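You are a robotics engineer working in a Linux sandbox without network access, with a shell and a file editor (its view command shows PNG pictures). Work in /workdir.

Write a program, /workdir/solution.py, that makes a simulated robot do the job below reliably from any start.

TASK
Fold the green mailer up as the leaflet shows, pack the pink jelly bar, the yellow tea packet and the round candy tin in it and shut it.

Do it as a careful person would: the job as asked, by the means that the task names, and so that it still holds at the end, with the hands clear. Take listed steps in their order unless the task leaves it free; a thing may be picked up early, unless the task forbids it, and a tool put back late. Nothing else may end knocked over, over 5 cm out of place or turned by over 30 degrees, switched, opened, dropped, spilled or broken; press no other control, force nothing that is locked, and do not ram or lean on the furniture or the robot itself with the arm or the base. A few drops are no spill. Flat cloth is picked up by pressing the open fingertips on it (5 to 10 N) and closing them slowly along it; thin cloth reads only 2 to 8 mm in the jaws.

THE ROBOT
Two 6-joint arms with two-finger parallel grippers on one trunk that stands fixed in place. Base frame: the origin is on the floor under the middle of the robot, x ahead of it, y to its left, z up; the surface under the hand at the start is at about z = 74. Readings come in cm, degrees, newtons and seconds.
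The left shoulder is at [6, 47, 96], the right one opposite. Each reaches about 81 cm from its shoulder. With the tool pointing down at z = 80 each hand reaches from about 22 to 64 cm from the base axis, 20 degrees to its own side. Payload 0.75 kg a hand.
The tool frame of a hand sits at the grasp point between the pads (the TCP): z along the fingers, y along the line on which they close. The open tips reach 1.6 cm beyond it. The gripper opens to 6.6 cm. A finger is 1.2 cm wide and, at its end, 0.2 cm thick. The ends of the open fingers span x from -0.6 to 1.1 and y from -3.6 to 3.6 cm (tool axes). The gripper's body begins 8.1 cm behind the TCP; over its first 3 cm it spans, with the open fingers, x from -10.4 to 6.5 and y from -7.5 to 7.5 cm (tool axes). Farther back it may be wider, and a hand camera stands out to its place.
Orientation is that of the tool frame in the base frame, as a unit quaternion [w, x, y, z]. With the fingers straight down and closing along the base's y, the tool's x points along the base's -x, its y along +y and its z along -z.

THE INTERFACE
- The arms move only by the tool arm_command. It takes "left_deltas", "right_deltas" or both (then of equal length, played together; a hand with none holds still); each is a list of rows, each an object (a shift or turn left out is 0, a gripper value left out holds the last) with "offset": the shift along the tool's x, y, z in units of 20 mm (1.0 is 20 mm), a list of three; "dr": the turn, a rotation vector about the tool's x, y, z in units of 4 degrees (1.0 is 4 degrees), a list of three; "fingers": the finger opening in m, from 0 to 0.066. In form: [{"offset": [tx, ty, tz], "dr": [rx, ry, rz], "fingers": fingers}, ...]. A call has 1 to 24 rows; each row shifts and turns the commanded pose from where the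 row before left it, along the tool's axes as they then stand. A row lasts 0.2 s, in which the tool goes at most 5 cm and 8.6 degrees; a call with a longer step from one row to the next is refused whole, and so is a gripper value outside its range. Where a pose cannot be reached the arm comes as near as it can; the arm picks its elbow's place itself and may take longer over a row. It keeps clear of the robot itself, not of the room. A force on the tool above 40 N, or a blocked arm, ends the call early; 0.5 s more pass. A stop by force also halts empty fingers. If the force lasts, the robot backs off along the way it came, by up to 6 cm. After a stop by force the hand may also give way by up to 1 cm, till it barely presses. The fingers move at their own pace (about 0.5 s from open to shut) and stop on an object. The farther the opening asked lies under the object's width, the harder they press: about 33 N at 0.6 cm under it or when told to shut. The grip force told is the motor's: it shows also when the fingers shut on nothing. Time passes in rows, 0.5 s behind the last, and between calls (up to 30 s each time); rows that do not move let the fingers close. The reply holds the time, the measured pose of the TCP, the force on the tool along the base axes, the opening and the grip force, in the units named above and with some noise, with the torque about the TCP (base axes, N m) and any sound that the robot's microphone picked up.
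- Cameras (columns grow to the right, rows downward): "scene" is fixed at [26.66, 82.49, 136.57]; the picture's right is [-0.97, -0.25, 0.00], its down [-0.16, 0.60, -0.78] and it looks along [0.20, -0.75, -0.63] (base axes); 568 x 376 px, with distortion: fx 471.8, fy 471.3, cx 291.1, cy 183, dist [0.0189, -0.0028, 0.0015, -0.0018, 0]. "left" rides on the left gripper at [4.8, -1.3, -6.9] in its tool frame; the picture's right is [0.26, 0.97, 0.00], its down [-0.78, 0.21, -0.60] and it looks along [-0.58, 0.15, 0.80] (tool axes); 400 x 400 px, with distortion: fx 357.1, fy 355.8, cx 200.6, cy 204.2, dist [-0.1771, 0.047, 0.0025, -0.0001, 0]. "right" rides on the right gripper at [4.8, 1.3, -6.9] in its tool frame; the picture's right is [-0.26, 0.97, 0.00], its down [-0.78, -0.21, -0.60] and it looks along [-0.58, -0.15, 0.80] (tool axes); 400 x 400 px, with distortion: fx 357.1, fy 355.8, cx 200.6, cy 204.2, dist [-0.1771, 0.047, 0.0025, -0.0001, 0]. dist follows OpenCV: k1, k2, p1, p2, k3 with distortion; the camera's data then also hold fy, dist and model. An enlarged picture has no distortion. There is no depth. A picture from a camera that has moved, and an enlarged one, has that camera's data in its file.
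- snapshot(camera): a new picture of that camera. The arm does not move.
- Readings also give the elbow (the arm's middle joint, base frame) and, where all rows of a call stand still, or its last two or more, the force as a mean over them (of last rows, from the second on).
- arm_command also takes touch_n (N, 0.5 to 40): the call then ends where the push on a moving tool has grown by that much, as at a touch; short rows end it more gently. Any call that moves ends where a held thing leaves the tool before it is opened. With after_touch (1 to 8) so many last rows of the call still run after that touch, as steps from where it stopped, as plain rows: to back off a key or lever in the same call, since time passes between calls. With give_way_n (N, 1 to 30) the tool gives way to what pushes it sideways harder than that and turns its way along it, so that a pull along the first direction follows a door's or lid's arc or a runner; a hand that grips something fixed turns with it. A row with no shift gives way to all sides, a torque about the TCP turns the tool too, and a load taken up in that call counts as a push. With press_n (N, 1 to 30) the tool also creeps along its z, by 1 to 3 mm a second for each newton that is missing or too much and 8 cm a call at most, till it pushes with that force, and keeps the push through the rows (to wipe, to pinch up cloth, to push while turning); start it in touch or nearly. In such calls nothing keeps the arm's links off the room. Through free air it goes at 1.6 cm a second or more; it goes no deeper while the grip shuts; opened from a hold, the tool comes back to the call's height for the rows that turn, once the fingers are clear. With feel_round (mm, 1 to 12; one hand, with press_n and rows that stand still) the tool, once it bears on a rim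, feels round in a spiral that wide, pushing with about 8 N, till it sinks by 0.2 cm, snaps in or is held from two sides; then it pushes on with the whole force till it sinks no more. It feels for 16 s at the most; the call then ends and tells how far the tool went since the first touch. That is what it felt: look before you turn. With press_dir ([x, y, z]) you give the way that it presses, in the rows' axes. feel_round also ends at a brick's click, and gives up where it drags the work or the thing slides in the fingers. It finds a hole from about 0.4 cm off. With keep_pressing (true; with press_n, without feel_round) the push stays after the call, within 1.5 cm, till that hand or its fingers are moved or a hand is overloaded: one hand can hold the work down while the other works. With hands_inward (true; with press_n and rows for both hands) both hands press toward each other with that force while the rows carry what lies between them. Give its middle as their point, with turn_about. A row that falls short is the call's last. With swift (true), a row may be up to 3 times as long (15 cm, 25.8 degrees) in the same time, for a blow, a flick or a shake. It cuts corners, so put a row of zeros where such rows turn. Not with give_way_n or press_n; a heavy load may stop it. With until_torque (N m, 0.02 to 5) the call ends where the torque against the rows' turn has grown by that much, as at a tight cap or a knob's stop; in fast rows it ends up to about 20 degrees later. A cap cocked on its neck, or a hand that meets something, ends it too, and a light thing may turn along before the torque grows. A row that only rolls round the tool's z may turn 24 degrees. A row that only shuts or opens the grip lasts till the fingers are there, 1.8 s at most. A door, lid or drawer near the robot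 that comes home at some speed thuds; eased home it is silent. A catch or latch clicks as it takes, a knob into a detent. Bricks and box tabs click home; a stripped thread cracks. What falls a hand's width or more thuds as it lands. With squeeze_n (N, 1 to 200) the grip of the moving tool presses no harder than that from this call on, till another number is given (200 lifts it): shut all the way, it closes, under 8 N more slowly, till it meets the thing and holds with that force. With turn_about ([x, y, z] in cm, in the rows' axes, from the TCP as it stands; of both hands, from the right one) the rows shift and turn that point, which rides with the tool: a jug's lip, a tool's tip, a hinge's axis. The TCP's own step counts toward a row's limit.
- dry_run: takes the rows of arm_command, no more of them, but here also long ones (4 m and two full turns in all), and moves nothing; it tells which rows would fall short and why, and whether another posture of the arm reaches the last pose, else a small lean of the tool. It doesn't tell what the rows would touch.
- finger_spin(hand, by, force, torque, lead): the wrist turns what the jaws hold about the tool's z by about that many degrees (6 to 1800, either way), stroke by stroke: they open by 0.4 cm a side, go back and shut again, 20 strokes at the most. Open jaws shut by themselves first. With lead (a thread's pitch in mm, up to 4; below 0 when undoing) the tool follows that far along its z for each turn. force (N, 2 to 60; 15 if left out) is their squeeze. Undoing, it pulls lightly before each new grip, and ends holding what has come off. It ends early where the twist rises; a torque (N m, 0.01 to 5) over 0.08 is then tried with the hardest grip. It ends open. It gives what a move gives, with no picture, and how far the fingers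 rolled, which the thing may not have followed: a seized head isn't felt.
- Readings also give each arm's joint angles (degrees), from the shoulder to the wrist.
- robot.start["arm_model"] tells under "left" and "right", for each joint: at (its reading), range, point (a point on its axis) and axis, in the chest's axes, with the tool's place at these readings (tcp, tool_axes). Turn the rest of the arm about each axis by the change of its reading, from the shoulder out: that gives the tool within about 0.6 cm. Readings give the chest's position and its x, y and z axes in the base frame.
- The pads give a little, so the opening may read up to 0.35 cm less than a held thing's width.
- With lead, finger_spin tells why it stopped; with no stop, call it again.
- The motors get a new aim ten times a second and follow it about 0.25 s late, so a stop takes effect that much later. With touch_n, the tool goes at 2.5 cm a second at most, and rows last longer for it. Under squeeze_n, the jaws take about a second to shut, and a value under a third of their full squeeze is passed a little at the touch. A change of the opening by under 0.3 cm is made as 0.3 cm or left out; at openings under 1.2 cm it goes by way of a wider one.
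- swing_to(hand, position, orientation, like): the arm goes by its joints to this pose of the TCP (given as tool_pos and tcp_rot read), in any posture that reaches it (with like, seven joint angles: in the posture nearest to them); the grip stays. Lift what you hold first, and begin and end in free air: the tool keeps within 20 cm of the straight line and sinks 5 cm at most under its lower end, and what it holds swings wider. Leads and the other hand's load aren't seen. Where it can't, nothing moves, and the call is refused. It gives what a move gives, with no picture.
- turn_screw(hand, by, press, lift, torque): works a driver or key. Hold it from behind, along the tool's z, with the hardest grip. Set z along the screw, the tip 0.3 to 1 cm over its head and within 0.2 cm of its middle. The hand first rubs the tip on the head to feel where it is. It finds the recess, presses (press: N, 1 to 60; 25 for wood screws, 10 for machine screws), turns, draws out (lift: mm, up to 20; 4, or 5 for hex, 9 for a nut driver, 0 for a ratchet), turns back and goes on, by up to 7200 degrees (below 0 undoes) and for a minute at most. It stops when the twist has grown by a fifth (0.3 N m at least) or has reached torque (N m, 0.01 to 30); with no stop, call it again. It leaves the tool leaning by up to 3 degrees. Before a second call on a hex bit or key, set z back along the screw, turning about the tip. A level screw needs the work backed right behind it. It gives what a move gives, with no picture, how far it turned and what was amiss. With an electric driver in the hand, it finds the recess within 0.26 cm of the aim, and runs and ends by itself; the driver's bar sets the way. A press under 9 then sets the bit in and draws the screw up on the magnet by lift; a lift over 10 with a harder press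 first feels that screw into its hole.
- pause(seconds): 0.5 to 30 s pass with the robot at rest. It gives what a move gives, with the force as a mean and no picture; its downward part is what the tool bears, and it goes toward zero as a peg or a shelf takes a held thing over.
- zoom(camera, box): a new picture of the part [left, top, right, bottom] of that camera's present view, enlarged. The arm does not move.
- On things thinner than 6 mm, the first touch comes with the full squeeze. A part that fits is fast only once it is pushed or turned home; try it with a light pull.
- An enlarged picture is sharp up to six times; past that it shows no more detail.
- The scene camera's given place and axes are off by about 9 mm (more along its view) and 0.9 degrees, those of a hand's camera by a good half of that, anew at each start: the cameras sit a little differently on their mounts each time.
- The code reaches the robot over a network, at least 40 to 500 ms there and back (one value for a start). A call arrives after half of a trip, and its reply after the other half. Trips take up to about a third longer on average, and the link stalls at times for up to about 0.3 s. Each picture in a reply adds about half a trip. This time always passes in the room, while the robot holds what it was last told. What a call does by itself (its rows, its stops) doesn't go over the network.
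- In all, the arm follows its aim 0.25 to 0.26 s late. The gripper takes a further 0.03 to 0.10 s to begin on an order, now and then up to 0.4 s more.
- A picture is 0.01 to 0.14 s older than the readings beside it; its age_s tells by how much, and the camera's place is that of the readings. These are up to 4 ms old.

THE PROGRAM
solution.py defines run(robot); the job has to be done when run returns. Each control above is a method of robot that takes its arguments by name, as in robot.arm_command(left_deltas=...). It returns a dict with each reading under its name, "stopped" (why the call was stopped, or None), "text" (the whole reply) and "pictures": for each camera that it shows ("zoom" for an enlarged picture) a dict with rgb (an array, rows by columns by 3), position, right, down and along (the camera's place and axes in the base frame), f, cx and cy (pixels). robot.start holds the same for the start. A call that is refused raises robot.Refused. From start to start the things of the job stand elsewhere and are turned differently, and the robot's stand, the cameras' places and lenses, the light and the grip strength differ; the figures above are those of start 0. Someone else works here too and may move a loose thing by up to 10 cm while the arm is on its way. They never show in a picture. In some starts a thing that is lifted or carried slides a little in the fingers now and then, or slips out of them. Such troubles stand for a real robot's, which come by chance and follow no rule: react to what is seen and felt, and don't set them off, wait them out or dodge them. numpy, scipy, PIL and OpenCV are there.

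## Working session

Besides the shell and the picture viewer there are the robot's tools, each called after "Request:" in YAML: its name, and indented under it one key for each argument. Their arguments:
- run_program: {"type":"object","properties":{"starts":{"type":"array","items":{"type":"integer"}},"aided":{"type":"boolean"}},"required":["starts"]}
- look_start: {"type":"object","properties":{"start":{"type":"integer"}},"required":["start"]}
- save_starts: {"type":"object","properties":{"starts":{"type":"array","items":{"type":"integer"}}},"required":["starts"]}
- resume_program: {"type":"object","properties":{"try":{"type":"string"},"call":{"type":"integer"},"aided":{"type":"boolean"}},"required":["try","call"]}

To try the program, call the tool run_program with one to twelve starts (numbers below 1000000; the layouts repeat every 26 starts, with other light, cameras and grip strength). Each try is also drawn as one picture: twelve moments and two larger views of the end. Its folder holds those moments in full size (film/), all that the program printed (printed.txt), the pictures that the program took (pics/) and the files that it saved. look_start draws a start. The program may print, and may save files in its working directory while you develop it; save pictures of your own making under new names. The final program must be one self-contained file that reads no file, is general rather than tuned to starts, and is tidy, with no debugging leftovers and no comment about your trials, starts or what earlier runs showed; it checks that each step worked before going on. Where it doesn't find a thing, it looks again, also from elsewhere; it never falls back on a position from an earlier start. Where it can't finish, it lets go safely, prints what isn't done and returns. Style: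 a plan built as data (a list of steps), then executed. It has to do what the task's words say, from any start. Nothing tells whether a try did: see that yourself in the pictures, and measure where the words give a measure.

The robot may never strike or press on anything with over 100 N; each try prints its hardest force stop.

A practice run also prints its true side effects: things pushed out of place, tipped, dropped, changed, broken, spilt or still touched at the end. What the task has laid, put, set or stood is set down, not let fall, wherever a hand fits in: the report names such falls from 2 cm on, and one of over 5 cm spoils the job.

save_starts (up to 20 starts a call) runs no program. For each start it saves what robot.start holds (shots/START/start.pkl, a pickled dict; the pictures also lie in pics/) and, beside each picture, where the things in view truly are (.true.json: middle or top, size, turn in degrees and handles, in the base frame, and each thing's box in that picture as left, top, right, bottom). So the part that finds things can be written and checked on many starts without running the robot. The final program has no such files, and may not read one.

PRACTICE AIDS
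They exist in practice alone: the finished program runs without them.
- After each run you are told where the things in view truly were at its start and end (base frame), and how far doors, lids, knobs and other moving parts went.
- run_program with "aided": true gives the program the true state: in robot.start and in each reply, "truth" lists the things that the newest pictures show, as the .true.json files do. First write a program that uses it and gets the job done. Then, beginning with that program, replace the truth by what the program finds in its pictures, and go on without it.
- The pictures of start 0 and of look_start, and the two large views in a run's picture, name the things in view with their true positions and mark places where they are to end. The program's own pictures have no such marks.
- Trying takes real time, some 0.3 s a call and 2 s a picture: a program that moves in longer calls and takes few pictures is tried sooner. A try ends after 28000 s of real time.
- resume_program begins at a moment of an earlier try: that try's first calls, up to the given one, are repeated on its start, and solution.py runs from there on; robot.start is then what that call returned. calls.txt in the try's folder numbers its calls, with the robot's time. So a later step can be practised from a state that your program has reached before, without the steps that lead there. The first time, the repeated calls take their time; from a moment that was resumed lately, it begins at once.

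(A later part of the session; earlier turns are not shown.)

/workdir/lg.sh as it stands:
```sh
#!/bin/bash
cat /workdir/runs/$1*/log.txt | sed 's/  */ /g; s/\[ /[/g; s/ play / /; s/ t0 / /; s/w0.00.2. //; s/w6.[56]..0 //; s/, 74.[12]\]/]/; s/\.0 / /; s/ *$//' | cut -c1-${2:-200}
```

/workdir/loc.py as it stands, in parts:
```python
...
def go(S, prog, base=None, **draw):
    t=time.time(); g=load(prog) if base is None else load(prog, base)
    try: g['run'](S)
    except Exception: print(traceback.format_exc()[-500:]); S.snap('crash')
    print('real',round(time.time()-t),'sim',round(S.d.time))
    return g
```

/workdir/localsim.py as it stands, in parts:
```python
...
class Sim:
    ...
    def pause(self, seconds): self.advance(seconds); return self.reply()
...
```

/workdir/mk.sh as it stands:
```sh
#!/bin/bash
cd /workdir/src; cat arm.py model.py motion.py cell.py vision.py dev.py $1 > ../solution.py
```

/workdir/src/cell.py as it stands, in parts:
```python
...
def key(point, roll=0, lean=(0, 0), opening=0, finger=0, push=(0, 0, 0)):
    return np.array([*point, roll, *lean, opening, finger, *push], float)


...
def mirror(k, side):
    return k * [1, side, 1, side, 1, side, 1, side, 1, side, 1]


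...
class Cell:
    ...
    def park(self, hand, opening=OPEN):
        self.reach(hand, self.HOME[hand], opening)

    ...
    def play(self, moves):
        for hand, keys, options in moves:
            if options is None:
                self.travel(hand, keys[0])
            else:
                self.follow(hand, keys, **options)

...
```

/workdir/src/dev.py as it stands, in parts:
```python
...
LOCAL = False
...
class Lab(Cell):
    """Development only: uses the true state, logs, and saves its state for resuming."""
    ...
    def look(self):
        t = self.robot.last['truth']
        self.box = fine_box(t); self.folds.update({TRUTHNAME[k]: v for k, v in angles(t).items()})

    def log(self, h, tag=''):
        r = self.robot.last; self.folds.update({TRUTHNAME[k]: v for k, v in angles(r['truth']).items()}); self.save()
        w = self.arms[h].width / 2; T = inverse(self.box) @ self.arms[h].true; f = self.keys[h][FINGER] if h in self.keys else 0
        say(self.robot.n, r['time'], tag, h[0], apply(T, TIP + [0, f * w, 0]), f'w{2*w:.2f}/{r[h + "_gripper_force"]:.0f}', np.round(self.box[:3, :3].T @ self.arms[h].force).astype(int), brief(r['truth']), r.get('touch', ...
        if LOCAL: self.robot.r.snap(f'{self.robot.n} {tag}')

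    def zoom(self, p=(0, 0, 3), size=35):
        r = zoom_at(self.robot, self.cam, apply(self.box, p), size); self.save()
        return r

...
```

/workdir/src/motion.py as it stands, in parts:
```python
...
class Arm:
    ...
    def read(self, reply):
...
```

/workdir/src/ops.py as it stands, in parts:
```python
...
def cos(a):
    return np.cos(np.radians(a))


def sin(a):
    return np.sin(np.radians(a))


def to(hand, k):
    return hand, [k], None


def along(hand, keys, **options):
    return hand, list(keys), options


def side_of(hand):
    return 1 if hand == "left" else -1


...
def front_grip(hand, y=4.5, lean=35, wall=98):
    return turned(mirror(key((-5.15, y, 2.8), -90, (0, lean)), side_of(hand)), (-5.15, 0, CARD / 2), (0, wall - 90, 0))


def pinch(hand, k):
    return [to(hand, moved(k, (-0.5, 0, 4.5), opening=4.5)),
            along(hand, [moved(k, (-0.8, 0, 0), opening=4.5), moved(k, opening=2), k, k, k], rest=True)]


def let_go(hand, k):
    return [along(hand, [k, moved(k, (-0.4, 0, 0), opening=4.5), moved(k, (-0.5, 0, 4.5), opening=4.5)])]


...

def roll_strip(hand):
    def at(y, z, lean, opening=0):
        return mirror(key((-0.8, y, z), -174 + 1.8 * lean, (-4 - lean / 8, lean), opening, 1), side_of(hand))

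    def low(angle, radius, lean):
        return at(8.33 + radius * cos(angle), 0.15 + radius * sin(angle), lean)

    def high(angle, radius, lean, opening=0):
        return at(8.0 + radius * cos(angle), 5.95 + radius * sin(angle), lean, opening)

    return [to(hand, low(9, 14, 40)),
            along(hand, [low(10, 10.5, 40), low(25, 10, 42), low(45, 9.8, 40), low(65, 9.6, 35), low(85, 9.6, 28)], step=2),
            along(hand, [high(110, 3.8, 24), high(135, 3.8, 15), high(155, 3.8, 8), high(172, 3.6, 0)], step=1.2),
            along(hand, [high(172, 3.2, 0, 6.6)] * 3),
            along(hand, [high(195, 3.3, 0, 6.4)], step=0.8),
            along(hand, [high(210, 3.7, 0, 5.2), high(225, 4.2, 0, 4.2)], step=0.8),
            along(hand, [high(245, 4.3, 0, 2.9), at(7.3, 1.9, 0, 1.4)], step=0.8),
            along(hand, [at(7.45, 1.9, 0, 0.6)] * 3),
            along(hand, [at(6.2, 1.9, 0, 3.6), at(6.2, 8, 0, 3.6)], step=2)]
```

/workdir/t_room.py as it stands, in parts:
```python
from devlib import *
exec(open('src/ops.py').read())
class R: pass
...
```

```bash
cd /workdir && python3 - <<'E'
s=open('src/ops.py').read()
i=s.index('def roll_strip')
s=s[:i]+'''def roll_strip(hand):
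    def at(y, z, lean, roll=-174, opening=0):
        return mirror(key((-0.6, y, z), roll, (-4 - (roll + 174) / 15, lean), opening, 1), side_of(hand))

    def low(angle, radius, lean):
        return at(8.33 + radius * cos(angle), 0.15 + radius * sin(angle), lean, -174 + 1.8 * lean)

    def high(angle, radius, lean, opening=0):
        return at(8.0 + radius * cos(angle), 5.95 + radius * sin(angle), lean, -174 + 1.8 * lean, opening)

    def astride(y, z, outer_z, outer_y=8.0):
        return at(y, z, np.degrees(np.arctan2(z - outer_z, outer_y - y)), opening=np.hypot(z - outer_z, outer_y - y))

    return [to(hand, low(9, 14, 40)),
            along(hand, [low(10, 10.5, 40), low(25, 10, 42), low(45, 9.8, 40), low(65, 9.6, 35), low(85, 9.6, 28)], step=2),
            along(hand, [high(110, 3.8, 24), high(135, 3.8, 15), high(155, 3.8, 8), high(168, 3.6, 0)], step=1.2),
            along(hand, [astride(4.6, 6.7, 6.7, 11.1)] * 2 + [astride(4.6, 6.7, 4.2, 10.6), astride(4.4, 6.6, 4.6)]),
            along(hand, [astride(4.4, 5.5, 4.3), astride(4.6, 4.6, 4.0)], step=0.8),
            along(hand, [astride(5.0, 3.6, 3.4), astride(5.6, 2.9, 2.9)], step=0.8),
            along(hand, [astride(6.5, 2.3, 2.3, 8.1), astride(7.1, 2.1, 2.1, 8.3)], step=0.8),
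            along(hand, [astride(7.6, 2.1, 2.1, 8.2)] * 3),
            along(hand, [astride(6.2, 2.1, 2.1, 9.8), astride(6.2, 8, 8, 9.8)], step=2)]
'''
open('src/ops.py','w').write(s)
E
cat loc.py t_l1.py l.sh; sed -n 1,200p localsim.py
```

```text
from localsim import *
import sys, traceback
def go(S, prog, base=None, **draw):
    t=time.time(); g=load(prog) if base is None else load(prog, base)
    try: g['run'](S)
    except Exception: print(traceback.format_exc()[-500:]); S.snap('crash')
    print('real',round(time.time()-t),'sim',round(S.d.time))
    return g
from loc import *
S=Sim(6,pose=(35.5,17.8,-10),folds={'front':(79,146),'back':(46,92),'left wing':(11,30)}); go(S,'ops x_12')
#!/bin/bash
python $1 2>&1 | sed 's/  */ /g; s/\[ /[/g; s/R.f.|floor:[0-9]*//g; s/, 74.1.\]/]/; s/ t0 / /; s/w0.00.2. //; s/w6.6..0 //; s/\[0 0 0\] //' | cut -c1-${2:-230}
"""My own rough model of the cell, for designing motions."""
import mujoco, pickle, json, time, copy
import numpy as np, cv2
from scipy.spatial import ConvexHull
from scipy.spatial.transform import Rotation
_g = {}
exec(''.join(open(f'/workdir/src/{n}.py').read() for n in ['arm', 'model']), _g)
globals().update({k: v for k, v in _g.items() if not k.startswith('__')})
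KP = np.array([150, 265, 227, 30, 37, 10.4]); KV = KP * np.array([.13, .1, .1, .15, .15, .12])
TRUTHNAME = {'front': 'front wall', 'back': 'back wall', 'lid': 'lid', 'flap': 'flap'}
for s in ('left', 'right'):
    TRUTHNAME.update({s + ' front ear': s + ' front ear', s + ' back ear': s + ' back ear', s + ' wing': s + ' lid wing', s + ' outer': s + ' outer wall', s + ' top': s + ' wall top', s + ' inner': s + ' inner wall'})
ITEMS = {'pink jelly bar': (8, 3.4, 1.8), 'yellow tea packet': (6.6, 4.4, 1.8), 'round candy tin': (5, 5, 1.8)}
PAR = dict(my=0.0077, mu=0.55, mut=0.4, muc=0.4, dens=0.05, latch=8, lock=False, lo=-60, hi=178, backyield=12)
def f3(v): return ' '.join(f'{x:.6g}' for x in np.ravel(v))
def quat(R): x, y, z, w = Rotation.from_matrix(R).as_quat(); return [w, x, y, z]
def crease_len(n):
    _, c, a, o = PANELS[n]; o = np.array(o); on = o[np.abs((o - c) @ a) < 0.01]
    return np.ptp(on @ np.array([a[1], -a[0]]))
def restof(m): return np.interp(m, [0, 16, 40, 96, 138, 180], [0, 0, 17, 47, 74, 100])

class Refused(Exception): pass

class Sim:
    Refused = Refused
    def __init__(self, start, pose=None, folds=None, offsets=None, verbose=False, **par):
        self.par = P = dict(PAR, **par); self.verbose = verbose
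        st = pickle.load(open(f'/workdir/shots/{start}/start.pkl', 'rb')); self.st = st
        T = {}
        for c in ('left', 'right', 'scene'):
            for t in json.load(open(f'/workdir/shots/{start}/pics/000_{c}.true.json'))['things']: T[t['name']] = t
        m = T['green mailer']; pose = pose or (*m['centre'][:2], m['yaw'] + 90)
        self.kin = {h: Kinematics(h, st) for h in HANDS}
        self.offsets = offsets or {h: np.zeros(6) for h in HANDS}
        meshes = []; self.hull = {}
        def mesh(name, pts, extra):
            meshes.append(f'<mesh name="{name}" vertex="{f3(np.array(pts) / 100)}"/>'); self.hull[name] = np.array(pts, float)
            return f'<geom name="{name}" type="mesh" mesh="{name}" {extra}/>'
        def panel(n):
            par_, c, a, o = PANELS[n]; o = np.array(o, float)
            if n == 'front': o = np.array([(-5.15, 8), (-10.75, 8), (-10.75, -8), (-5.15, -8)])
            if 'ear' in n: o[:, 0] = np.sign(o[:, 0]) * np.maximum(np.abs(o[:, 0]), 5.75)
            area = ConvexHull(o).volume
            g = mesh(n, [[x, y, z] for x, y in o for z in (0, CARD)], f'mass="{area * P["dens"] / 1000}" friction="{P["muc"]}" contype="1" conaffinity="15"')
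            j = '<freejoint name="floor"/>' if not par_ else f'<joint name="{n}" pos="{f3([c[0] / 100, c[1] / 100, .0015])}" axis="{a[1]} {-a[0]} 0" range="{np.radians(P["lo"])} {np.radians(P["hi"])}" armature="{2e-5}" damping="{4e-4 * crease_len(n) / 5}"/>'
            at_ = f'pos="{f3([pose[0] / 100, pose[1] / 100, .7401])}" quat="{f3(quat(rz(np.radians(pose[2]))))}"' if not par_ else ''
            return f'<body name="{n}" {at_}>{j}{g}' + ''.join(panel(k) for k in NAMES if PANELS[k][0] == n) + '</body>'
        def arm(h):
            K = self.kin[h]; H = hand_hulls(h, 0); L = h[0].upper()
            ct = 'contype="2" conaffinity="13"' if h == 'left' else 'contype="4" conaffinity="11"'
            ex = f'mass="0.08" friction="{P["mu"]}" priority="1" condim="4" {ct}'
            def J(k, ax): return f'<joint name="{h}{k}" axis="{ax}" armature="{[.2, .395, .383, .05, .05, .02][k]}" damping="{KV[k]}" solreffriction="0.005 1" solimpfriction="0.99 0.999 0.001"/>'
            I = '<inertial pos="0 0 0" mass="0.5" diaginertia=".003 .003 .003"/>'
            up = ry(K.kink) @ UP * K.upper / 100
            names = ['rail', 'body', 'cam', 'd405']
            parts = ''.join(mesh(f'{L}.{n}', H[2 + i], ex) for i, n in enumerate(names))
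            fing = ''.join(f'<body name="{L}.f{i}" gravcomp="1"><joint name="{h}f{i}" type="slide" axis="0 {s} 0" range="0 0.034" armature="0.3" damping="50"/>{mesh(f"{L}.f{i}", H[i], ex)}</body>' for i, s in ((0, 1), (1, -1)))
            fore = mesh(f'{L}.fore', cuboid((0, K.fore + 3), (-3, 3), (-2.5, 2.5)), ex)
            return (f'<body name="{h}0" gravcomp="1" pos="{f3(K.shoulder / 100)}">{I}{J(0, "0 0 1")}<body gravcomp="1">{I}{J(1, "0 1 0")}'
                    f'<body gravcomp="1" pos="{f3(up)}" quat="{f3(quat(ry(-np.pi / 2)))}">{I}{J(2, "0 1 0")}<body name="{L}.fore" gravcomp="1">{I}{J(3, "1 0 0")}{fore}'
                    f'<body gravcomp="1" pos="{K.fore / 100} 0 0">{I}{J(4, "0 1 0")}<body gravcomp="1">{I}{J(5, "1 0 0")}'
                    f'<body name="{L}.tool" gravcomp="1" pos="{K.wrist / 100} 0 0" quat="{f3(quat(ry(np.pi / 2)))}">{parts}{fing}</body></body></body></body></body></body></body>')
        things = ''
        b = T.get('preserves board') or T.get('pink jelly bar'); self.board = b
        def thing(name, c, yaw, pts, mass):
            return f'<body name="{name}" pos="{f3(np.array(c) / 100)}" quat="{f3(quat(rz(np.radians(yaw))))}"><freejoint/>' + mesh(name, pts, f'mass="{mass}" friction="0.5" contype="8" conaffinity="15"') + '</body>'
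        things += thing('preserves board', [*b['centre'][:2], 74.45], b['yaw'], cuboid((-6, 6), (-12.5, 12.5), (-.45, .45)), .15)
        for k, (n, s) in enumerate(ITEMS.items()):
            t = T.get(n) or {'centre': [*(np.array(b['centre'][:2]) + rz(np.radians(b['yaw']))[:2, 1] * 8 * [0, 1, -1][k]), 75.8], 'yaw': b['yaw']}
            pts = cuboid((-s[0] / 2, s[0] / 2), (-s[1] / 2, s[1] / 2), (-.9, .9)) if k < 2 else [[2.5 * np.cos(a), 2.5 * np.sin(a), z] for a in np.arange(24) * np.pi / 12 for z in (-.9, .9)]
            things += thing(n, t['centre'], t['yaw'], pts, .03)
        world = arm('left') + arm('right') + panel('floor') + things
        world += mesh('platform', cuboid((0, 17.3), (-60, 60), (74.6, 83.3)), 'contype="8" conaffinity="6"')
        world += mesh('leaflet', [[x, y, z] for y in (-15, 45) for x, z in ((max(59.3, pose[0] + 26.3), 74), (max(59.3, pose[0] + 26.3) + 20, 104), (105, 74))], 'contype="8" conaffinity="7"')
        eq = ''.join(f'<joint joint1="{h}f0" joint2="{h}f1" solref="0.004 1"/>' for h in HANDS)
        eq += ''.join(f'<connect name="{s} tab" body1="{s} inner" body2="floor" anchor="0 {sg * .2025} .0015" active="false" solref="0.01 1"/>' for s, sg in (('left', 1), ('right', -1)))
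        eq += ''.join(f'<weld name="{h} weld" body1="{h[0].upper()}.tool" body2="front" active="false" solref="0.004 1" solimp="0.98 0.995 0.001"/>' for h in HANDS)
        act = ''.join(f'<position name="{h}{k}" joint="{h}{k}" kp="{KP[k]}"/>' for h in HANDS for k in range(6)) + ''.join(f'<position name="{h}g" joint="{h}f0" kp="22000" forcerange="-66 66"/>' for h in HANDS)
        xml = f'''<mujoco><compiler angle="radian"/><option timestep="0.002" integrator="implicitfast" cone="elliptic" impratio="20"><flag multiccd="enable"/></option>
        <default><geom solref="0.004 1" solimp="0.98 0.995 0.001"/></default><asset>{"".join(meshes)}</asset>
        <worldbody><geom name="table" type="plane" size="2 2 .1" pos="0 0 .74" friction="{P["mut"]}" contype="8" conaffinity="15"/>{world}</worldbody><equality>{eq}</equality><actuator>{act}</actuator></mujoco>'''
        self.m = M = mujoco.MjModel.from_xml_string(xml); self.d = D = mujoco.MjData(M)
        self.jq = {h: np.array([M.joint(f'{h}{k}').qposadr[0] for k in range(6)]) for h in HANDS}
        self.jv = {h: np.array([M.joint(f'{h}{k}').dofadr[0] for k in range(6)]) for h in HANDS}
        self.hq = np.array([M.joint(n).qposadr[0] for n in NAMES[1:]]); self.hj = np.array([M.joint(n).id for n in NAMES[1:]])
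        self.my = np.array([crease_len(n) for n in NAMES[1:]]) * P['my']
        self.rest = np.zeros(len(self.hq)); self.top = np.zeros(len(self.hq))
        for n, v in (folds or {}).items():
            k = NAMES.index(n) - 1; now, top = v if np.ndim(v) else (restof(v), v)
            D.qpos[self.hq[k]] = np.radians(now); self.top[k] = top; self.rest[k] = restof(top)
        self.aim, self.goal, self.w, self.wgoal, self.squeeze, self.hist = {}, {}, {}, {}, {}, []
        for h in HANDS:
            q = self.kin[h].joints(st[h + '_joint angles']); D.qpos[self.jq[h]] = q + self.offsets[h]
            self.aim[h] = self.kin[h].pose(q); self.goal[h] = q; self.w[h] = self.wgoal[h] = 6.6; self.squeeze[h] = 200
            for i in (0, 1): D.qpos[M.joint(f'{h}f{i}').qposadr[0]] = .033
        self.welded = {h: False for h in HANDS}; self.filt = {h: np.zeros(3) for h in HANDS}; self.touch = {}; self.frames = []; self.clicks = []; self.film = None
        mujoco.mj_forward(M, D); self.advance(0.3)
        self.start = dict(self.reply(), arm_model=st['arm_model'], pictures=st['pictures']); self.start['chest position'] = st['chest position']

    def creases(self):
        a = np.degrees(self.d.qpos[self.hq]); self.top = np.maximum(self.top, a)
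        span = np.maximum(self.top - restof(self.top), 16)
        self.rest = np.clip(self.rest, a - span, a + np.where(self.top > 16, self.par['backyield'], 16))
        self.m.qpos_spring[self.hq] = np.radians(self.rest); self.m.jnt_stiffness[self.hj] = self.my / np.radians(span)

    def latch(self):
        M, D = self.m, self.d
        for h in HANDS:
            e = M.equality(h + ' weld').id; L = h[0].upper(); rel = inverse(self.body(L + '.tool')) @ self.body('front')
            tip = apply(inverse(rel), TIP - [0, 0, .5])
            on = self.wgoal[h] < .1 and self.width(h) < .4 and abs(tip[2] - .15) < .3 and -11 < tip[0] < -5 and abs(tip[1]) < 8 and abs(rel[1, 2]) > .9
            if on and not D.eq_active[e]:
                M.eq_data[e, :3] = apply(inverse(rel), TIP) / 100; M.eq_data[e, 3:6] = TIP / 100; M.eq_data[e, 6:10] = quat(rel[:3, :3])
            D.eq_active[e] = on
            M.actuator_forcerange[12 + HANDS.index(h), 0] = -4 if on else M.actuator_forcerange[12 + HANDS.index(h), 0]
            self.welded[h] = on
        for s, sg in (('left', 1), ('right', -1)):
            e = M.equality(s + ' tab').id
            if not D.eq_active[e]:
                p = apply(inverse(self.body('floor')) @ self.body(s + ' inner'), [0, sg * 20.25, .15])
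                if abs(sg * p[1] - 7.67) < .12 and p[2] < .75:
                    M.eq_data[e, 3:6] = np.array([0, sg * 7.67, .49]) / 100; D.eq_active[e] = 1; self.clicks.append(s)

    def advance(self, seconds, path=None):
        M, D = self.m, self.d; f6 = np.zeros(6)
        n = int(round(seconds / 0.02)); q0 = dict(self.goal)
        for k in range(n):
            for h in (path or {}): self.goal[h] = q0[h] + (path[h] - q0[h]) * (k + 1) / n
            self.hist = self.hist[-6:] + [(dict(self.goal), dict(self.wgoal))]
            goal, wgoal = self.hist[0]
            for i, h in enumerate(HANDS):
                K = self.kin[h]; reach = np.hypot(*(K.links(goal[h])[1] - K.shoulder)[:2])
                up = np.radians([0.2, -0.15, 0.12, 0.2, 0.2, 0.2]); dn = np.radians([-0.18, -0.1 - 0.044 * reach, -0.7, -0.18, -0.33, -0.22])
                D.ctrl[6 * i:6 * i + 6] = goal[h] + self.offsets[h] - (up + dn) / 2
                M.dof_frictionloss[self.jv[h]] = KP * (up - dn) / 2 * self.par.get('fric', 1)
                rate = 0.26 if self.squeeze[h] >= 100 or wgoal[h] > self.w[h] else (0.13 if self.squeeze[h] >= 8 else 0.035)
                self.w[h] += np.clip(wgoal[h] - self.w[h], -rate, rate)
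                self.w[h] = max(self.w[h], self.width(h) - 0.7)
                D.ctrl[12 + i] = self.w[h] / 200 - (0.003 if wgoal[h] <= 0 and self.w[h] <= 0 else 0); M.actuator_forcerange[12 + i, 0] = -2 * (2 if self.welded[h] else min(self.squeeze[h], 33))
            for _ in range(2):
                self.creases(); mujoco.mj_step(M, D, 5)
            self.latch()
            if k % 2 == 0:
                for h in HANDS: self.filt[h] = .7 * self.filt[h] + .3 * self.rawforce(h)
            if k % 3 == 0:
                acc = {}
                for c in range(D.ncon):
                    a, b = sorted((M.geom(D.contact[c].geom1).name, M.geom(D.contact[c].geom2).name))
                    if a[1] == '.' or (a != 'table' and b != 'table'):
                        mujoco.mj_contactForce(M, D, c, f6); acc[a, b] = acc.get((a, b), 0) + f6[0]
                for p, f in acc.items(): self.touch[p] = max(self.touch.get(p, 0), f)
            if self.film and D.time >= self.film[0]:
                self.film[0] = D.time + self.film[1]; self.snap()

    def snap(self, tag=''): self.frames.append((f'{self.d.time:.1f} {tag}', self.d.xpos.copy(), self.d.xmat.copy()))
    def body(self, n): b = self.d.body(n); return frame(b.xmat.reshape(3, 3).copy(), b.xpos * 100)
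    def width(self, h): return sum(self.d.qpos[self.m.joint(f'{h}f{i}').qposadr[0]] for i in (0, 1)) * 100
    def folds(self): return dict(zip(NAMES[1:], np.degrees(self.d.qpos[self.hq])))
    def rawforce(self, h):
        M, D = self.m, self.d; f6 = np.zeros(6); F = np.zeros(3); L = h[0].upper() + '.'
        for c in range(D.ncon):
            k = D.contact[c]; sg = M.geom(k.geom2).name.startswith(L) * 1 - M.geom(k.geom1).name.startswith(L) * 1
            if sg: mujoco.mj_contactForce(M, D, c, f6); F += sg * k.frame.reshape(3, 3).T @ f6[:3]
        return F

    def force(self, h): return self.filt[h]

    def truth(self):
        F = self.body('floor'); yaw = np.degrees(np.arctan2(F[1, 0], F[0, 0])); f = self.folds()
        out = [{'name': 'green mailer', 'centre': np.round(apply(F, [0, 0, .15]), 2).tolist(), 'yaw': round(yaw - 90, 1), 'tilt': int(np.degrees(np.arccos(min(F[2, 2], 1))))}]
        for n in NAMES[1:]:
            out.append({'name': 'green mailer ' + TRUTHNAME[n], 'now': f[n], 'pivot': apply(self.body(n), [*PANELS[n][1], .15]).tolist()})
        for n in list(ITEMS) + ['preserves board']:
            T = self.body(n); out.append({'name': n, 'centre': T[:3, 3].round(2).tolist(), 'yaw': np.degrees(np.arctan2(T[1, 0], T[0, 0])), 'size': ITEMS.get(n, (12, 25, .9))})
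        return out

    def reply(self, stopped=None, text=''):
        r = {'time': round(self.d.time, 1), 'stopped': stopped, 'pictures': {}, 'truth': self.truth()}
        for i, h in enumerate(HANDS):
            K = self.kin[h]; q = self.d.qpos[self.jq[h]] - self.offsets[h]; T = K.pose(q)
            r.update({h + '_tool_pos': T[:3, 3].tolist(), h + '_tcp_rot': quat(T[:3, :3]), h + '_joint angles': np.insert(np.degrees(q) * K.sense, 2, 0).tolist(),
                      h + '_gripper_width': round(max(self.width(h), 0), 2), h + '_force': self.force(h).tolist(), h + '_gripper_force': max(-self.d.actuator_force[12 + i] / 2, 0)})
        r['text'] = text + ' '.join('sound: a click' for _ in self.clicks); self.clicks = []
        r['touch'] = ' '.join(f'{a}|{b}:{f:.0f}' if f >= 1 else f'{a}|{b}' for (a, b), f in sorted(self.touch.items()) if f > (0.05 if a[1] == '.' else 0.6) and 'preserves board' not in (a, b) or (f > .05 and a[1] == '.') or (f > .05 and (a in NAMES or b in NAMES) and 'preserves board' in (a, b))).replace('left ', 'l').replace('right ', 'r'); self.touch = {}
        return r

    def blocked(self, h, T, w):
        q = self.kin[h].solve(T)
        if q is None: print(h, 'beyond reach'); return True
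        if np.abs(q[[3, 5]]).max() > np.radians(175) or q[4] > np.radians(125): print(h, 'joint limit', np.degrees(q)); return True
        for n, hull in enumerate(hand_hulls(h, w)):
            p = apply(T, hull); p = (p[:, None] + (p[None] - p[:, None]) * np.linspace(0, 1, 9)[:, None, None, None]).reshape(-1, 3)
            if ((p[:, 0] < 17.8) & (p[:, 2] < 83.8)).any(): print(h, 'keep-out', n, p[p[:, 2] < 83.8][:, 0].min()); return True
        return False

    def arm_command(self, left_deltas=None, right_deltas=None, squeeze_n=None, **kw):
        rows = {h: r for h, r in (('left', left_deltas), ('right', right_deltas)) if r}
        assert all(1 <= len(r) <= 24 for r in rows.values()) and len({len(r) for r in rows.values()}) == 1
        self.advance(0.16)
        for h in rows:
```

```bash
cd /workdir && cat > src/x_14.py <<'E'
def run(robot):
    c = Lab(robot, 6, ('032_start6', 99)); c.look()
    G = front_grip('right', 5.5, 46, 83)
    if LOCAL: c.park('left'); c.play(pinch('right', G)); c.look()
    c.play(roll_strip('left')); c.park('left'); c.play(let_go('right', G)); c.park('right')
    if not LOCAL: c.zoom(); r = c.robot.pause(seconds=1); c.log('left')
E
cat > t_l3.py <<'E'
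from loc import *
S=Sim(6,pose=(44,15,-6),folds={'front':(79,146),'back':(62,125),'left wing':(11,30),'left front ear':(76,148),'left back ear':(78,150),'left outer':(19,52)}); go(S,'ops x_14')
E
./l.sh t_l3.py 250; ./mk.sh "ops.py x_14.py"
```

```text
3 9.3 park l [-24.02 34.67 20.22] [44.0, 15.0] -96.0 bw=61 fw=79 lbe=81 lfe=80 llw=10 low=22 
4 14.5 to r [-5.98 -5.5 7.27] w4.50/0 [44.0, 15.0] -96.0 bw=61 fw=79 lbe=81 lfe=80 llw=10 low=22 
5 19.2 play r [-5.46 -5.5 2.78] w0.30/2 [1 0 0] [44.02, 14.98] -96.1 bw=61 fw=83 lbe=81 lfe=80 llw=10 low=22 R.f0|front:1 R.f1|front:3 
6 24.6 to l [-0.63 22.15 2.34] [44.02, 14.98] -96.1 bw=61 fw=83 lbe=81 lfe=80 llw=10 low=22 R.f0|front:1 R.f1|front:3 
7 27.4 play l [-0.44 9.3 9.77] [0 1 0] [44.02, 14.98] -96.1 bw=61 fw=83 lbe=85 lfe=88 liw=7 llw=10 low=82 lwt=8 L.f0|linner L.f1|linner R.f0|front:1 R.f1|front:3 
8 30.4 play l [-0.33 4.45 6.94] [1 0 2] [44.03, 14.98] -96.1 bw=61 fw=83 lbe=88 lfe=89 liw=14 llw=10 low=88 lwt=70 L.f0|linner L.f1|linner:2 R.f0|front:1 R.f1|front:3 lfront ear|louter:2 
left joint limit [-23.03 26.3 107.43 -32.86 39.69 -179.21]
9 33.0 STOP a hand fell short l [-0.65 4.55 6.85] w6.50/0 [-1 0 1] [44.03, 14.98] -96.1 bw=61 fw=83 lbe=85 lfe=88 liw=13 llw=10 low=83 lwt=76 L.f0|linner:2 L.f1|linner:1 R.f0|front:2 R.f1|front:3 
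left hand out of reach: row 10
Traceback (most recent call last):
 File "/workdir/loc.py", line 5, in go
 try: g['run'](S)
 ~~~~~~~~^^^
 File "prog", line 1105, in run
 File "prog", line 598, in play
 File "prog", line 945, in follow
 File "prog", line 589, in follow
 File "prog", line 421, in play
Stopped: a hand fell short

real 5 sim 33
```

```bash
cd /workdir && python3 - <<'E'
s=open('src/ops.py').read()
s=s.replace('''        return at(y, z, np.degrees(np.arctan2(z - outer_z, outer_y - y)), opening=np.hypot(z - outer_z, outer_y - y))''','''        lean = np.degrees(np.arctan2(z - outer_z, outer_y - y))
        return at(y, z, lean, -174 + 0.5 * lean, np.hypot(z - outer_z, outer_y - y))''')
open('src/ops.py','w').write(s)
E
./l.sh t_l3.py 250; ./mk.sh "ops.py x_14.py"
```

```text
3 9.3 park l [-24.02 34.67 20.22] [44.0, 15.0] -96.0 bw=61 fw=79 lbe=81 lfe=80 llw=10 low=22 
4 14.5 to r [-5.98 -5.5 7.27] w4.50/0 [44.0, 15.0] -96.0 bw=61 fw=79 lbe=81 lfe=80 llw=10 low=22 
5 19.2 play r [-5.46 -5.5 2.78] w0.30/2 [1 0 0] [44.02, 14.98] -96.1 bw=61 fw=83 lbe=81 lfe=80 llw=10 low=22 R.f0|front:1 R.f1|front:3 
6 24.6 to l [-0.63 22.15 2.34] [44.02, 14.98] -96.1 bw=61 fw=83 lbe=81 lfe=80 llw=10 low=22 R.f0|front:1 R.f1|front:3 
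7 27.4 play l [-0.44 9.3 9.77] [0 1 0] [44.02, 14.98] -96.1 bw=61 fw=83 lbe=85 lfe=88 liw=7 llw=10 low=82 lwt=8 L.f0|linner L.f1|linner R.f0|front:1 R.f1|front:3 
8 30.4 play l [-0.33 4.45 6.94] [1 0 2] [44.03, 14.98] -96.1 bw=61 fw=83 lbe=88 lfe=89 liw=14 llw=10 low=88 lwt=70 L.f0|linner L.f1|linner:2 R.f0|front:1 R.f1|front:3 lfront ear|louter:2 
left joint limit [-22.46 26.36 109.73 -44.87 39.07 177.39]
9 33.4 STOP a hand fell short l [-0.72 4.49 6.69] w5.33/1 [-1 1 1] [44.03, 14.98] -96.1 bw=61 fw=83 lbe=87 lfe=88 liw=11 llw=10 low=85 lwt=77 L.f0|linner:2 L.f1|linner:1 L.f1|louter:1 R.f0|front:2 R.f1|front:3 
left hand out of reach: row 12
Traceback (most recent call last):
 File "/workdir/loc.py", line 5, in go
 try: g['run'](S)
 ~~~~~~~~^^^
 File "prog", line 1106, in run
 File "prog", line 598, in play
 File "prog", line 945, in follow
 File "prog", line 589, in follow
 File "prog", line 421, in play
Stopped: a hand fell short

real 5 sim 33
```

```bash
cd /workdir && python3 - <<'E'
s=open('src/ops.py').read()
i=s.index("            along(hand, [high(110")
j=s.index("            along(hand, [astride(5.0, 3.6")
s=s[:i]+'''            along(hand, [high(110, 3.8, 24), high(135, 3.8, 15, 3), astride(4.5, 7.6, 7.0, 11.0), astride(4.3, 6.4, 5.0, 10.4),
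                         astride(4.3, 6.0, 4.9, 8.2)], step=1.2),
            along(hand, [astride(4.4, 5.3, 4.5), astride(4.6, 4.6, 4.2)], step=0.8),
'''+s[j:]
s=s.replace("-174 + 0.5 * lean","-172 + 0.6 * lean")
open('src/ops.py','w').write(s)
E
./l.sh t_l3.py 250; ./mk.sh "ops.py x_14.py"
```

```text
3 9.3 park l [-24.02 34.67 20.22] [44.0, 15.0] -96.0 bw=61 fw=79 lbe=81 lfe=80 llw=10 low=22 
4 14.5 to r [-5.98 -5.5 7.27] w4.50/0 [44.0, 15.0] -96.0 bw=61 fw=79 lbe=81 lfe=80 llw=10 low=22 
5 19.2 play r [-5.46 -5.5 2.78] w0.30/2 [1 0 0] [44.02, 14.98] -96.1 bw=61 fw=83 lbe=81 lfe=80 llw=10 low=22 R.f0|front:1 R.f1|front:3 
6 24.6 to l [-0.63 22.15 2.34] [44.02, 14.98] -96.1 bw=61 fw=83 lbe=81 lfe=80 llw=10 low=22 R.f0|front:1 R.f1|front:3 
7 27.4 play l [-0.44 9.3 9.77] [0 1 0] [44.02, 14.98] -96.1 bw=61 fw=83 lbe=85 lfe=88 liw=7 llw=10 low=82 lwt=8 L.f0|linner L.f1|linner R.f0|front:1 R.f1|front:3 
8 31.0 play l [-0.47 4.67 6.19] w4.09/2 [-2 4 3] [44.06, 14.96] -96.2 bw=61 fw=83 lbe=94 lfe=108 liw=11 llw=10 low=92 lwt=77 L.f0|linner:3 L.f1|linner:1 L.f1|louter:4 R.f0|front:2 R.f1|front:3 lfront ear|louter:3 
9 32.2 play l [-0.36 4.89 5.03] w3.46/2 [-2 3 6] [44.15, 14.9] -96.4 bw=61 fw=83 lbe=98 lfe=120 liw=26 llw=10 low=94 lwt=85 L.f0|linner:5 L.f1|louter:10 R.f0|front:1 R.f1|front:4 lback ear|louter lfront ear|linner:8 lfront ear|louter:8 
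10 33.9 play l [-0.34 6.02 3.22] w2.46/3 [0 3 4] [44.17, 14.88] -96.4 bw=61 fw=83 lbe=90 lfe=90 liw=56 llw=10 low=90 lwt=97 L.f0|linner:5 L.f1|louter:10 R.f0|front:1 R.f1|front:4 lback ear|louter:3 lback ear|ltop:4 lfront ear|linner:7 lfront ear|lout
11 35.3 play l [-0.39 7.26 2.33] w1.25/3 [0 1 3] [44.18, 14.88] -96.4 bw=61 fw=83 lbe=89 lfe=89 liw=81 llw=10 low=89 lwt=96 L.f0|linner:3 L.f1|louter:7 R.f0|front:1 R.f1|front:3 lback ear|louter:2 lback ear|ltop:6 lfront ear|linner:3 lfront ear|loute
12 36.7 play l [-0.45 7.5 2.29] w0.98/20 [0 1 2] [44.19, 14.89] -96.2 bw=61 fw=83 lbe=89 lfe=89 liw=85 llw=10 low=89 lwt=96 L.f0|linner:20 L.f1|louter:21 R.f0|front:1 R.f1|front:3 lback ear|linner:9 lback ear|louter:2 lback ear|ltop:4 lfront ear|linn
13 38.5 play l [-0.57 6.2 8.01] w3.60/0 [44.2, 14.9] -96.2 bw=61 fw=83 lbe=89 lfe=89 liw=85 llw=10 low=89 lwt=94 L.f0|linner:20 L.f1|louter:21 R.f0|front:1 R.f1|front:3 lback ear|linner:6 lback ear|louter:1 lfront ear|linner:7 lfront ear|louter:1 
15 46.0 park l [-24.41 37.95 20.22] [44.2, 14.9] -96.2 bw=61 fw=83 lbe=89 lfe=89 liw=85 llw=10 low=89 lwt=94 R.f0|front:1 R.f1|front:3 lfront ear|linner:2 
16 48.4 play r [-5.97 -5.49 7.3 ] w4.50/0 [44.22, 14.88] -96.3 bw=61 fw=83 lbe=89 lfe=89 liw=85 llw=10 low=89 lwt=94 R.f0|front:33 R.f1|front:33 lfront ear|linner:2 
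17 53.6 park r [-11.42 -46.44 24.23] [44.22, 14.88] -96.3 bw=61 fw=83 lbe=89 lfe=89 liw=85 llw=10 low=89 lwt=94 lfront ear|linner:2 
real 7 sim 54
```

```bash
cd /workdir && sed -i 's/outer_y=8.0/outer_y=8.25/; s/astride(4.3, 6.0, 4.9, 8.2)/astride(4.3, 6.0, 4.9, 8.4)/; s/astride(6.5, 2.3, 2.3, 8.1)/astride(6.5, 2.3, 2.3)/' src/ops.py && ./mk.sh "ops.py x_14.py"
```

```text
(no output)
```

Request:
resume_program:
  try: "032_start6"
  call: 99
  aided: true

```text
start 6: the program crashed; ended at 254 s after 5 calls; force stops 0; side effects: gift front is still touched; gift left side is still touched; gift left inner is still touched; picture: runs/035_start6/film.png
truly, at the start (base frame, cm): green mailer middle [32.1, 3.1, 74.1], turned -98.0 degrees; pink jelly bar middle [38.9, -23.8, 75.8], turned -78.0 degrees; green mailer inside top [32.5, 3.0, 74.3], turned -98.0 degrees; yellow tea packet middle [46.3, -22.3, 75.8], turned -78.0 degrees; round candy tin middle [30.6, -25.5, 75.8], turned -78.0 degrees; preserves board middle [38.3, -24.0, 74.4], turned -78.0 degrees; green mailer back wall middle [40.1, 2.0, 74.1], turned to -0.0 degrees (shut 90.0, open 0.0); green mailer left back ear middle [41.3, 12.1, 74.1], turned to 0.0 degrees (shut 90.0, open 0.0); green mailer front wall middle [24.2, 4.2, 74.1], turned to -0.0 degrees (shut 90.0, open 0.0); green mailer left outer wall middle [33.6, 14.2, 74.1], turned to -0.0 degrees (shut 90.0, open 0.0); green mailer right inner wall middle [29.7, -14.4, 74.1], turned to -0.0 degrees (shut 90.0, open 0.0); green mailer right back ear middle [38.5, -8.1, 74.1], turned to 0.0 degrees (shut 90.0, open 0.0); green mailer right outer wall middle [30.6, -8.1, 74.1], turned to -0.0 degrees (shut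 90.0, open 0.0); green mailer lid middle [47.9, 0.9, 74.1], turned to -0.0 degrees (shut 90.0, open 0.0); green mailer left wall top middle [34.1, 17.4, 74.1], turned to -0.0 degrees (shut 90.0, open 0.0); green mailer left front ear middle [25.7, 14.3, 74.1], turned to -0.0 degrees (shut 90.0, open 0.0)
truly, at the end (base frame, cm): green mailer middle [44.5, 14.5, 74.2], turned -97.0 degrees; pink jelly bar middle [38.9, -23.8, 75.8], turned -78.0 degrees; green mailer inside top [44.9, 14.5, 74.3], turned -97.0 degrees; round candy tin middle [30.6, -25.5, 75.8], turned -78.0 degrees; green mailer left inner wall middle [45.3, 21.0, 77.9], turned to 96.6 degrees (shut 90.0, open 0.0); green mailer left wall top middle [45.5, 22.7, 80.2], turned to 55.3 degrees (shut 90.0, open 0.0); green mailer left outer wall middle [45.5, 22.9, 77.1], turned to 88.3 degrees (shut 90.0, open 0.0); green mailer left front ear middle [42.2, 22.9, 77.2], turned to 89.1 degrees (shut 90.0, open 0.0); green mailer right front ear middle [37.6, 5.1, 76.9], turned to -6.4 degrees (shut 90.0, open 0.0); green mailer left back ear middle [49.9, 22.0, 77.6], turned to 88.5 degrees (shut 90.0, open 0.0); green mailer front wall middle [39.0, 15.2, 77.0], turned to 82.0 degrees (shut 90.0, open 0.0); green mailer right outer wall middle [43.2, 3.4, 74.2], turned to 0.6 degrees (shut 90.0, open 0.0); green mailer right wall top middle [42.8, 0.1, 74.3], turned to -0.5 degrees (shut 90.0, open 0.0); green mailer back wall middle [51.0, 13.8, 76.7], turned to 61.7 degrees (shut 90.0, open 0.0); green mailer left lid wing middle [55.4, 22.6, 83.9], turned to 10.5 degrees (shut 90.0, open 0.0); green mailer right inner wall middle [42.4, -3.0, 74.3], turned to 0.4 degrees (shut 90.0, open 0.0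)
truly, parts that move: green mailer back wall turns from 90 (shut) to 0 (open) degrees: -0 at the start, -0 to 138 on the way, 61.7 at the end; green mailer left back ear turns from 90 (shut) to 0 (open) degrees: 0 at the start, -2.7 to 153.3 on the way, 88.5 at the end; green mailer front wall turns from 90 (shut) to 0 (open) degrees: -0 at the start, -0 to 88.4 on the way, 82 at the end; green mailer left outer wall turns from 90 (shut) to 0 (open) degrees: -0 at the start, -0 to 93.6 on the way, 88.3 at the end; green mailer right inner wall turns from 90 (shut) to 0 (open) degrees: -0 at the start, -0 to 0.4 on the way, 0.4 at the end; green mailer right back ear turns from 90 (shut) to 0 (open) degrees: 0 at the start, -2.7 to 0.6 on the way, -0.9 at the end; green mailer right outer wall turns from 90 (shut) to 0 (open) degrees: -0 at the start, -0.1 to 1.1 on the way, 0.6 at the end; green mailer lid turns from 90 (shut) to 0 (open) degrees: -0 at the start, -0 to 15.9 on the way, 1.6 at the end
Traceback (most recent call last):
  File "solution.py", line 1106, in run
    c.play(roll_strip('left')); c.park('left'); c.play(let_go('right', G)); c.park('right')
    ~~~~~~^^^^^^^^^^^^^^^^^^^^
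  File "solution.py", line 598, in play
    self.follow(hand, keys, **options)
    ~~~~~~~~~~~^^^^^^^^^^^^^^^^^^^^^^^
  File "solution.py", line 945, in follow
    try: super().follow(hand, keys, *a, **kw)
         ~~~~~~~~~~~~~~^^^^^^^^^^^^^^^^^^^^^^
  File "solution.py", line 589, in follow
    self.arms.play({hand: [self.box @ key_pose(k) for k in rows]},
    ~~~~~~~~~~~~~~^^^^^^^^^^^^^^^^^^^^^^^^^^^^^^^^^^^^^^^^^^^^^^^^
  File "solution.py", line 421, in play
    raise Stopped(reply["stopped"] or "a hand fell short")
<run_path>.Stopped: stopped in row 4 (left hand): the held thing left the tool; the commanded pose is now the measured one
```

```bash
cd /workdir && ./lg.sh 035 220 ; grep -i -n 'click\|sound\|hear' runs/035*/text.txt; ls runs/035*/pics
```

```text
100 244.6 to l [-0.6 22.1 2.26] [-10 -3 3] [44.0, 14.8] -96 bw=61 fw=82 lbe=78 llw=11 low=19 lwt=1 l=2 rfe=-6
101 247.4 l [-0.82 9.19 9.25] [-1 1 -7] [44.3, 14.6] -97 bw=61 fw=82 lbe=86 liw=6 llw=10 low=83 lwt=7 l=2 rfe=-6
102 250.9 l [-0.53 4.32 6.24] w4.35/2 [-9 6 10] [44.2, 14.7] -96 bw=61 fw=82 lbe=101 liw=16 llw=10 low=92 lwt=72 l=2 rfe=-6
103 252 l [-0.21 4.52 5.32] w3.70/0 [-12 9 12] [44.5, 14.5] -97.0 bw=61 fw=82 lbe=102 liw=45 llw=10 low=94 lwt=62 l=2 rfe=-6
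104 254.1 STOP stopped in row 4 (left hand): the held thing left the tool; the commanded pose is now the measured one l [-0.18 5.82 3.29] w2.75/1 [4 -2 1] [44.5, 14.5] -97 bw=62 fw=82 lbe=88 liw=97 llw=10 low=88 lwt=55 l
width: 0.19
right_gripper_force: 33.0
right_joint angles: [55.5, 50.9, 0.0, 77.3, 63.6, 18.0, -90.9]
right_elbow: [21.29, -24.7, 110.31]
left joints allow a turn about the tool's z of: [30.0, -310.0]
chest position: [0.0, -0.0, 96.0]
chest axes: [[1.0, 0.0, 0.0], [0.0, 1.0, 0.0], [0.0, 0.0, 1.0]]
stopped in row 4 (left hand): the held thing left the tool; the commanded pose is now the measured onels: cannot access 'runs/035*/pics': No such file or directory
```

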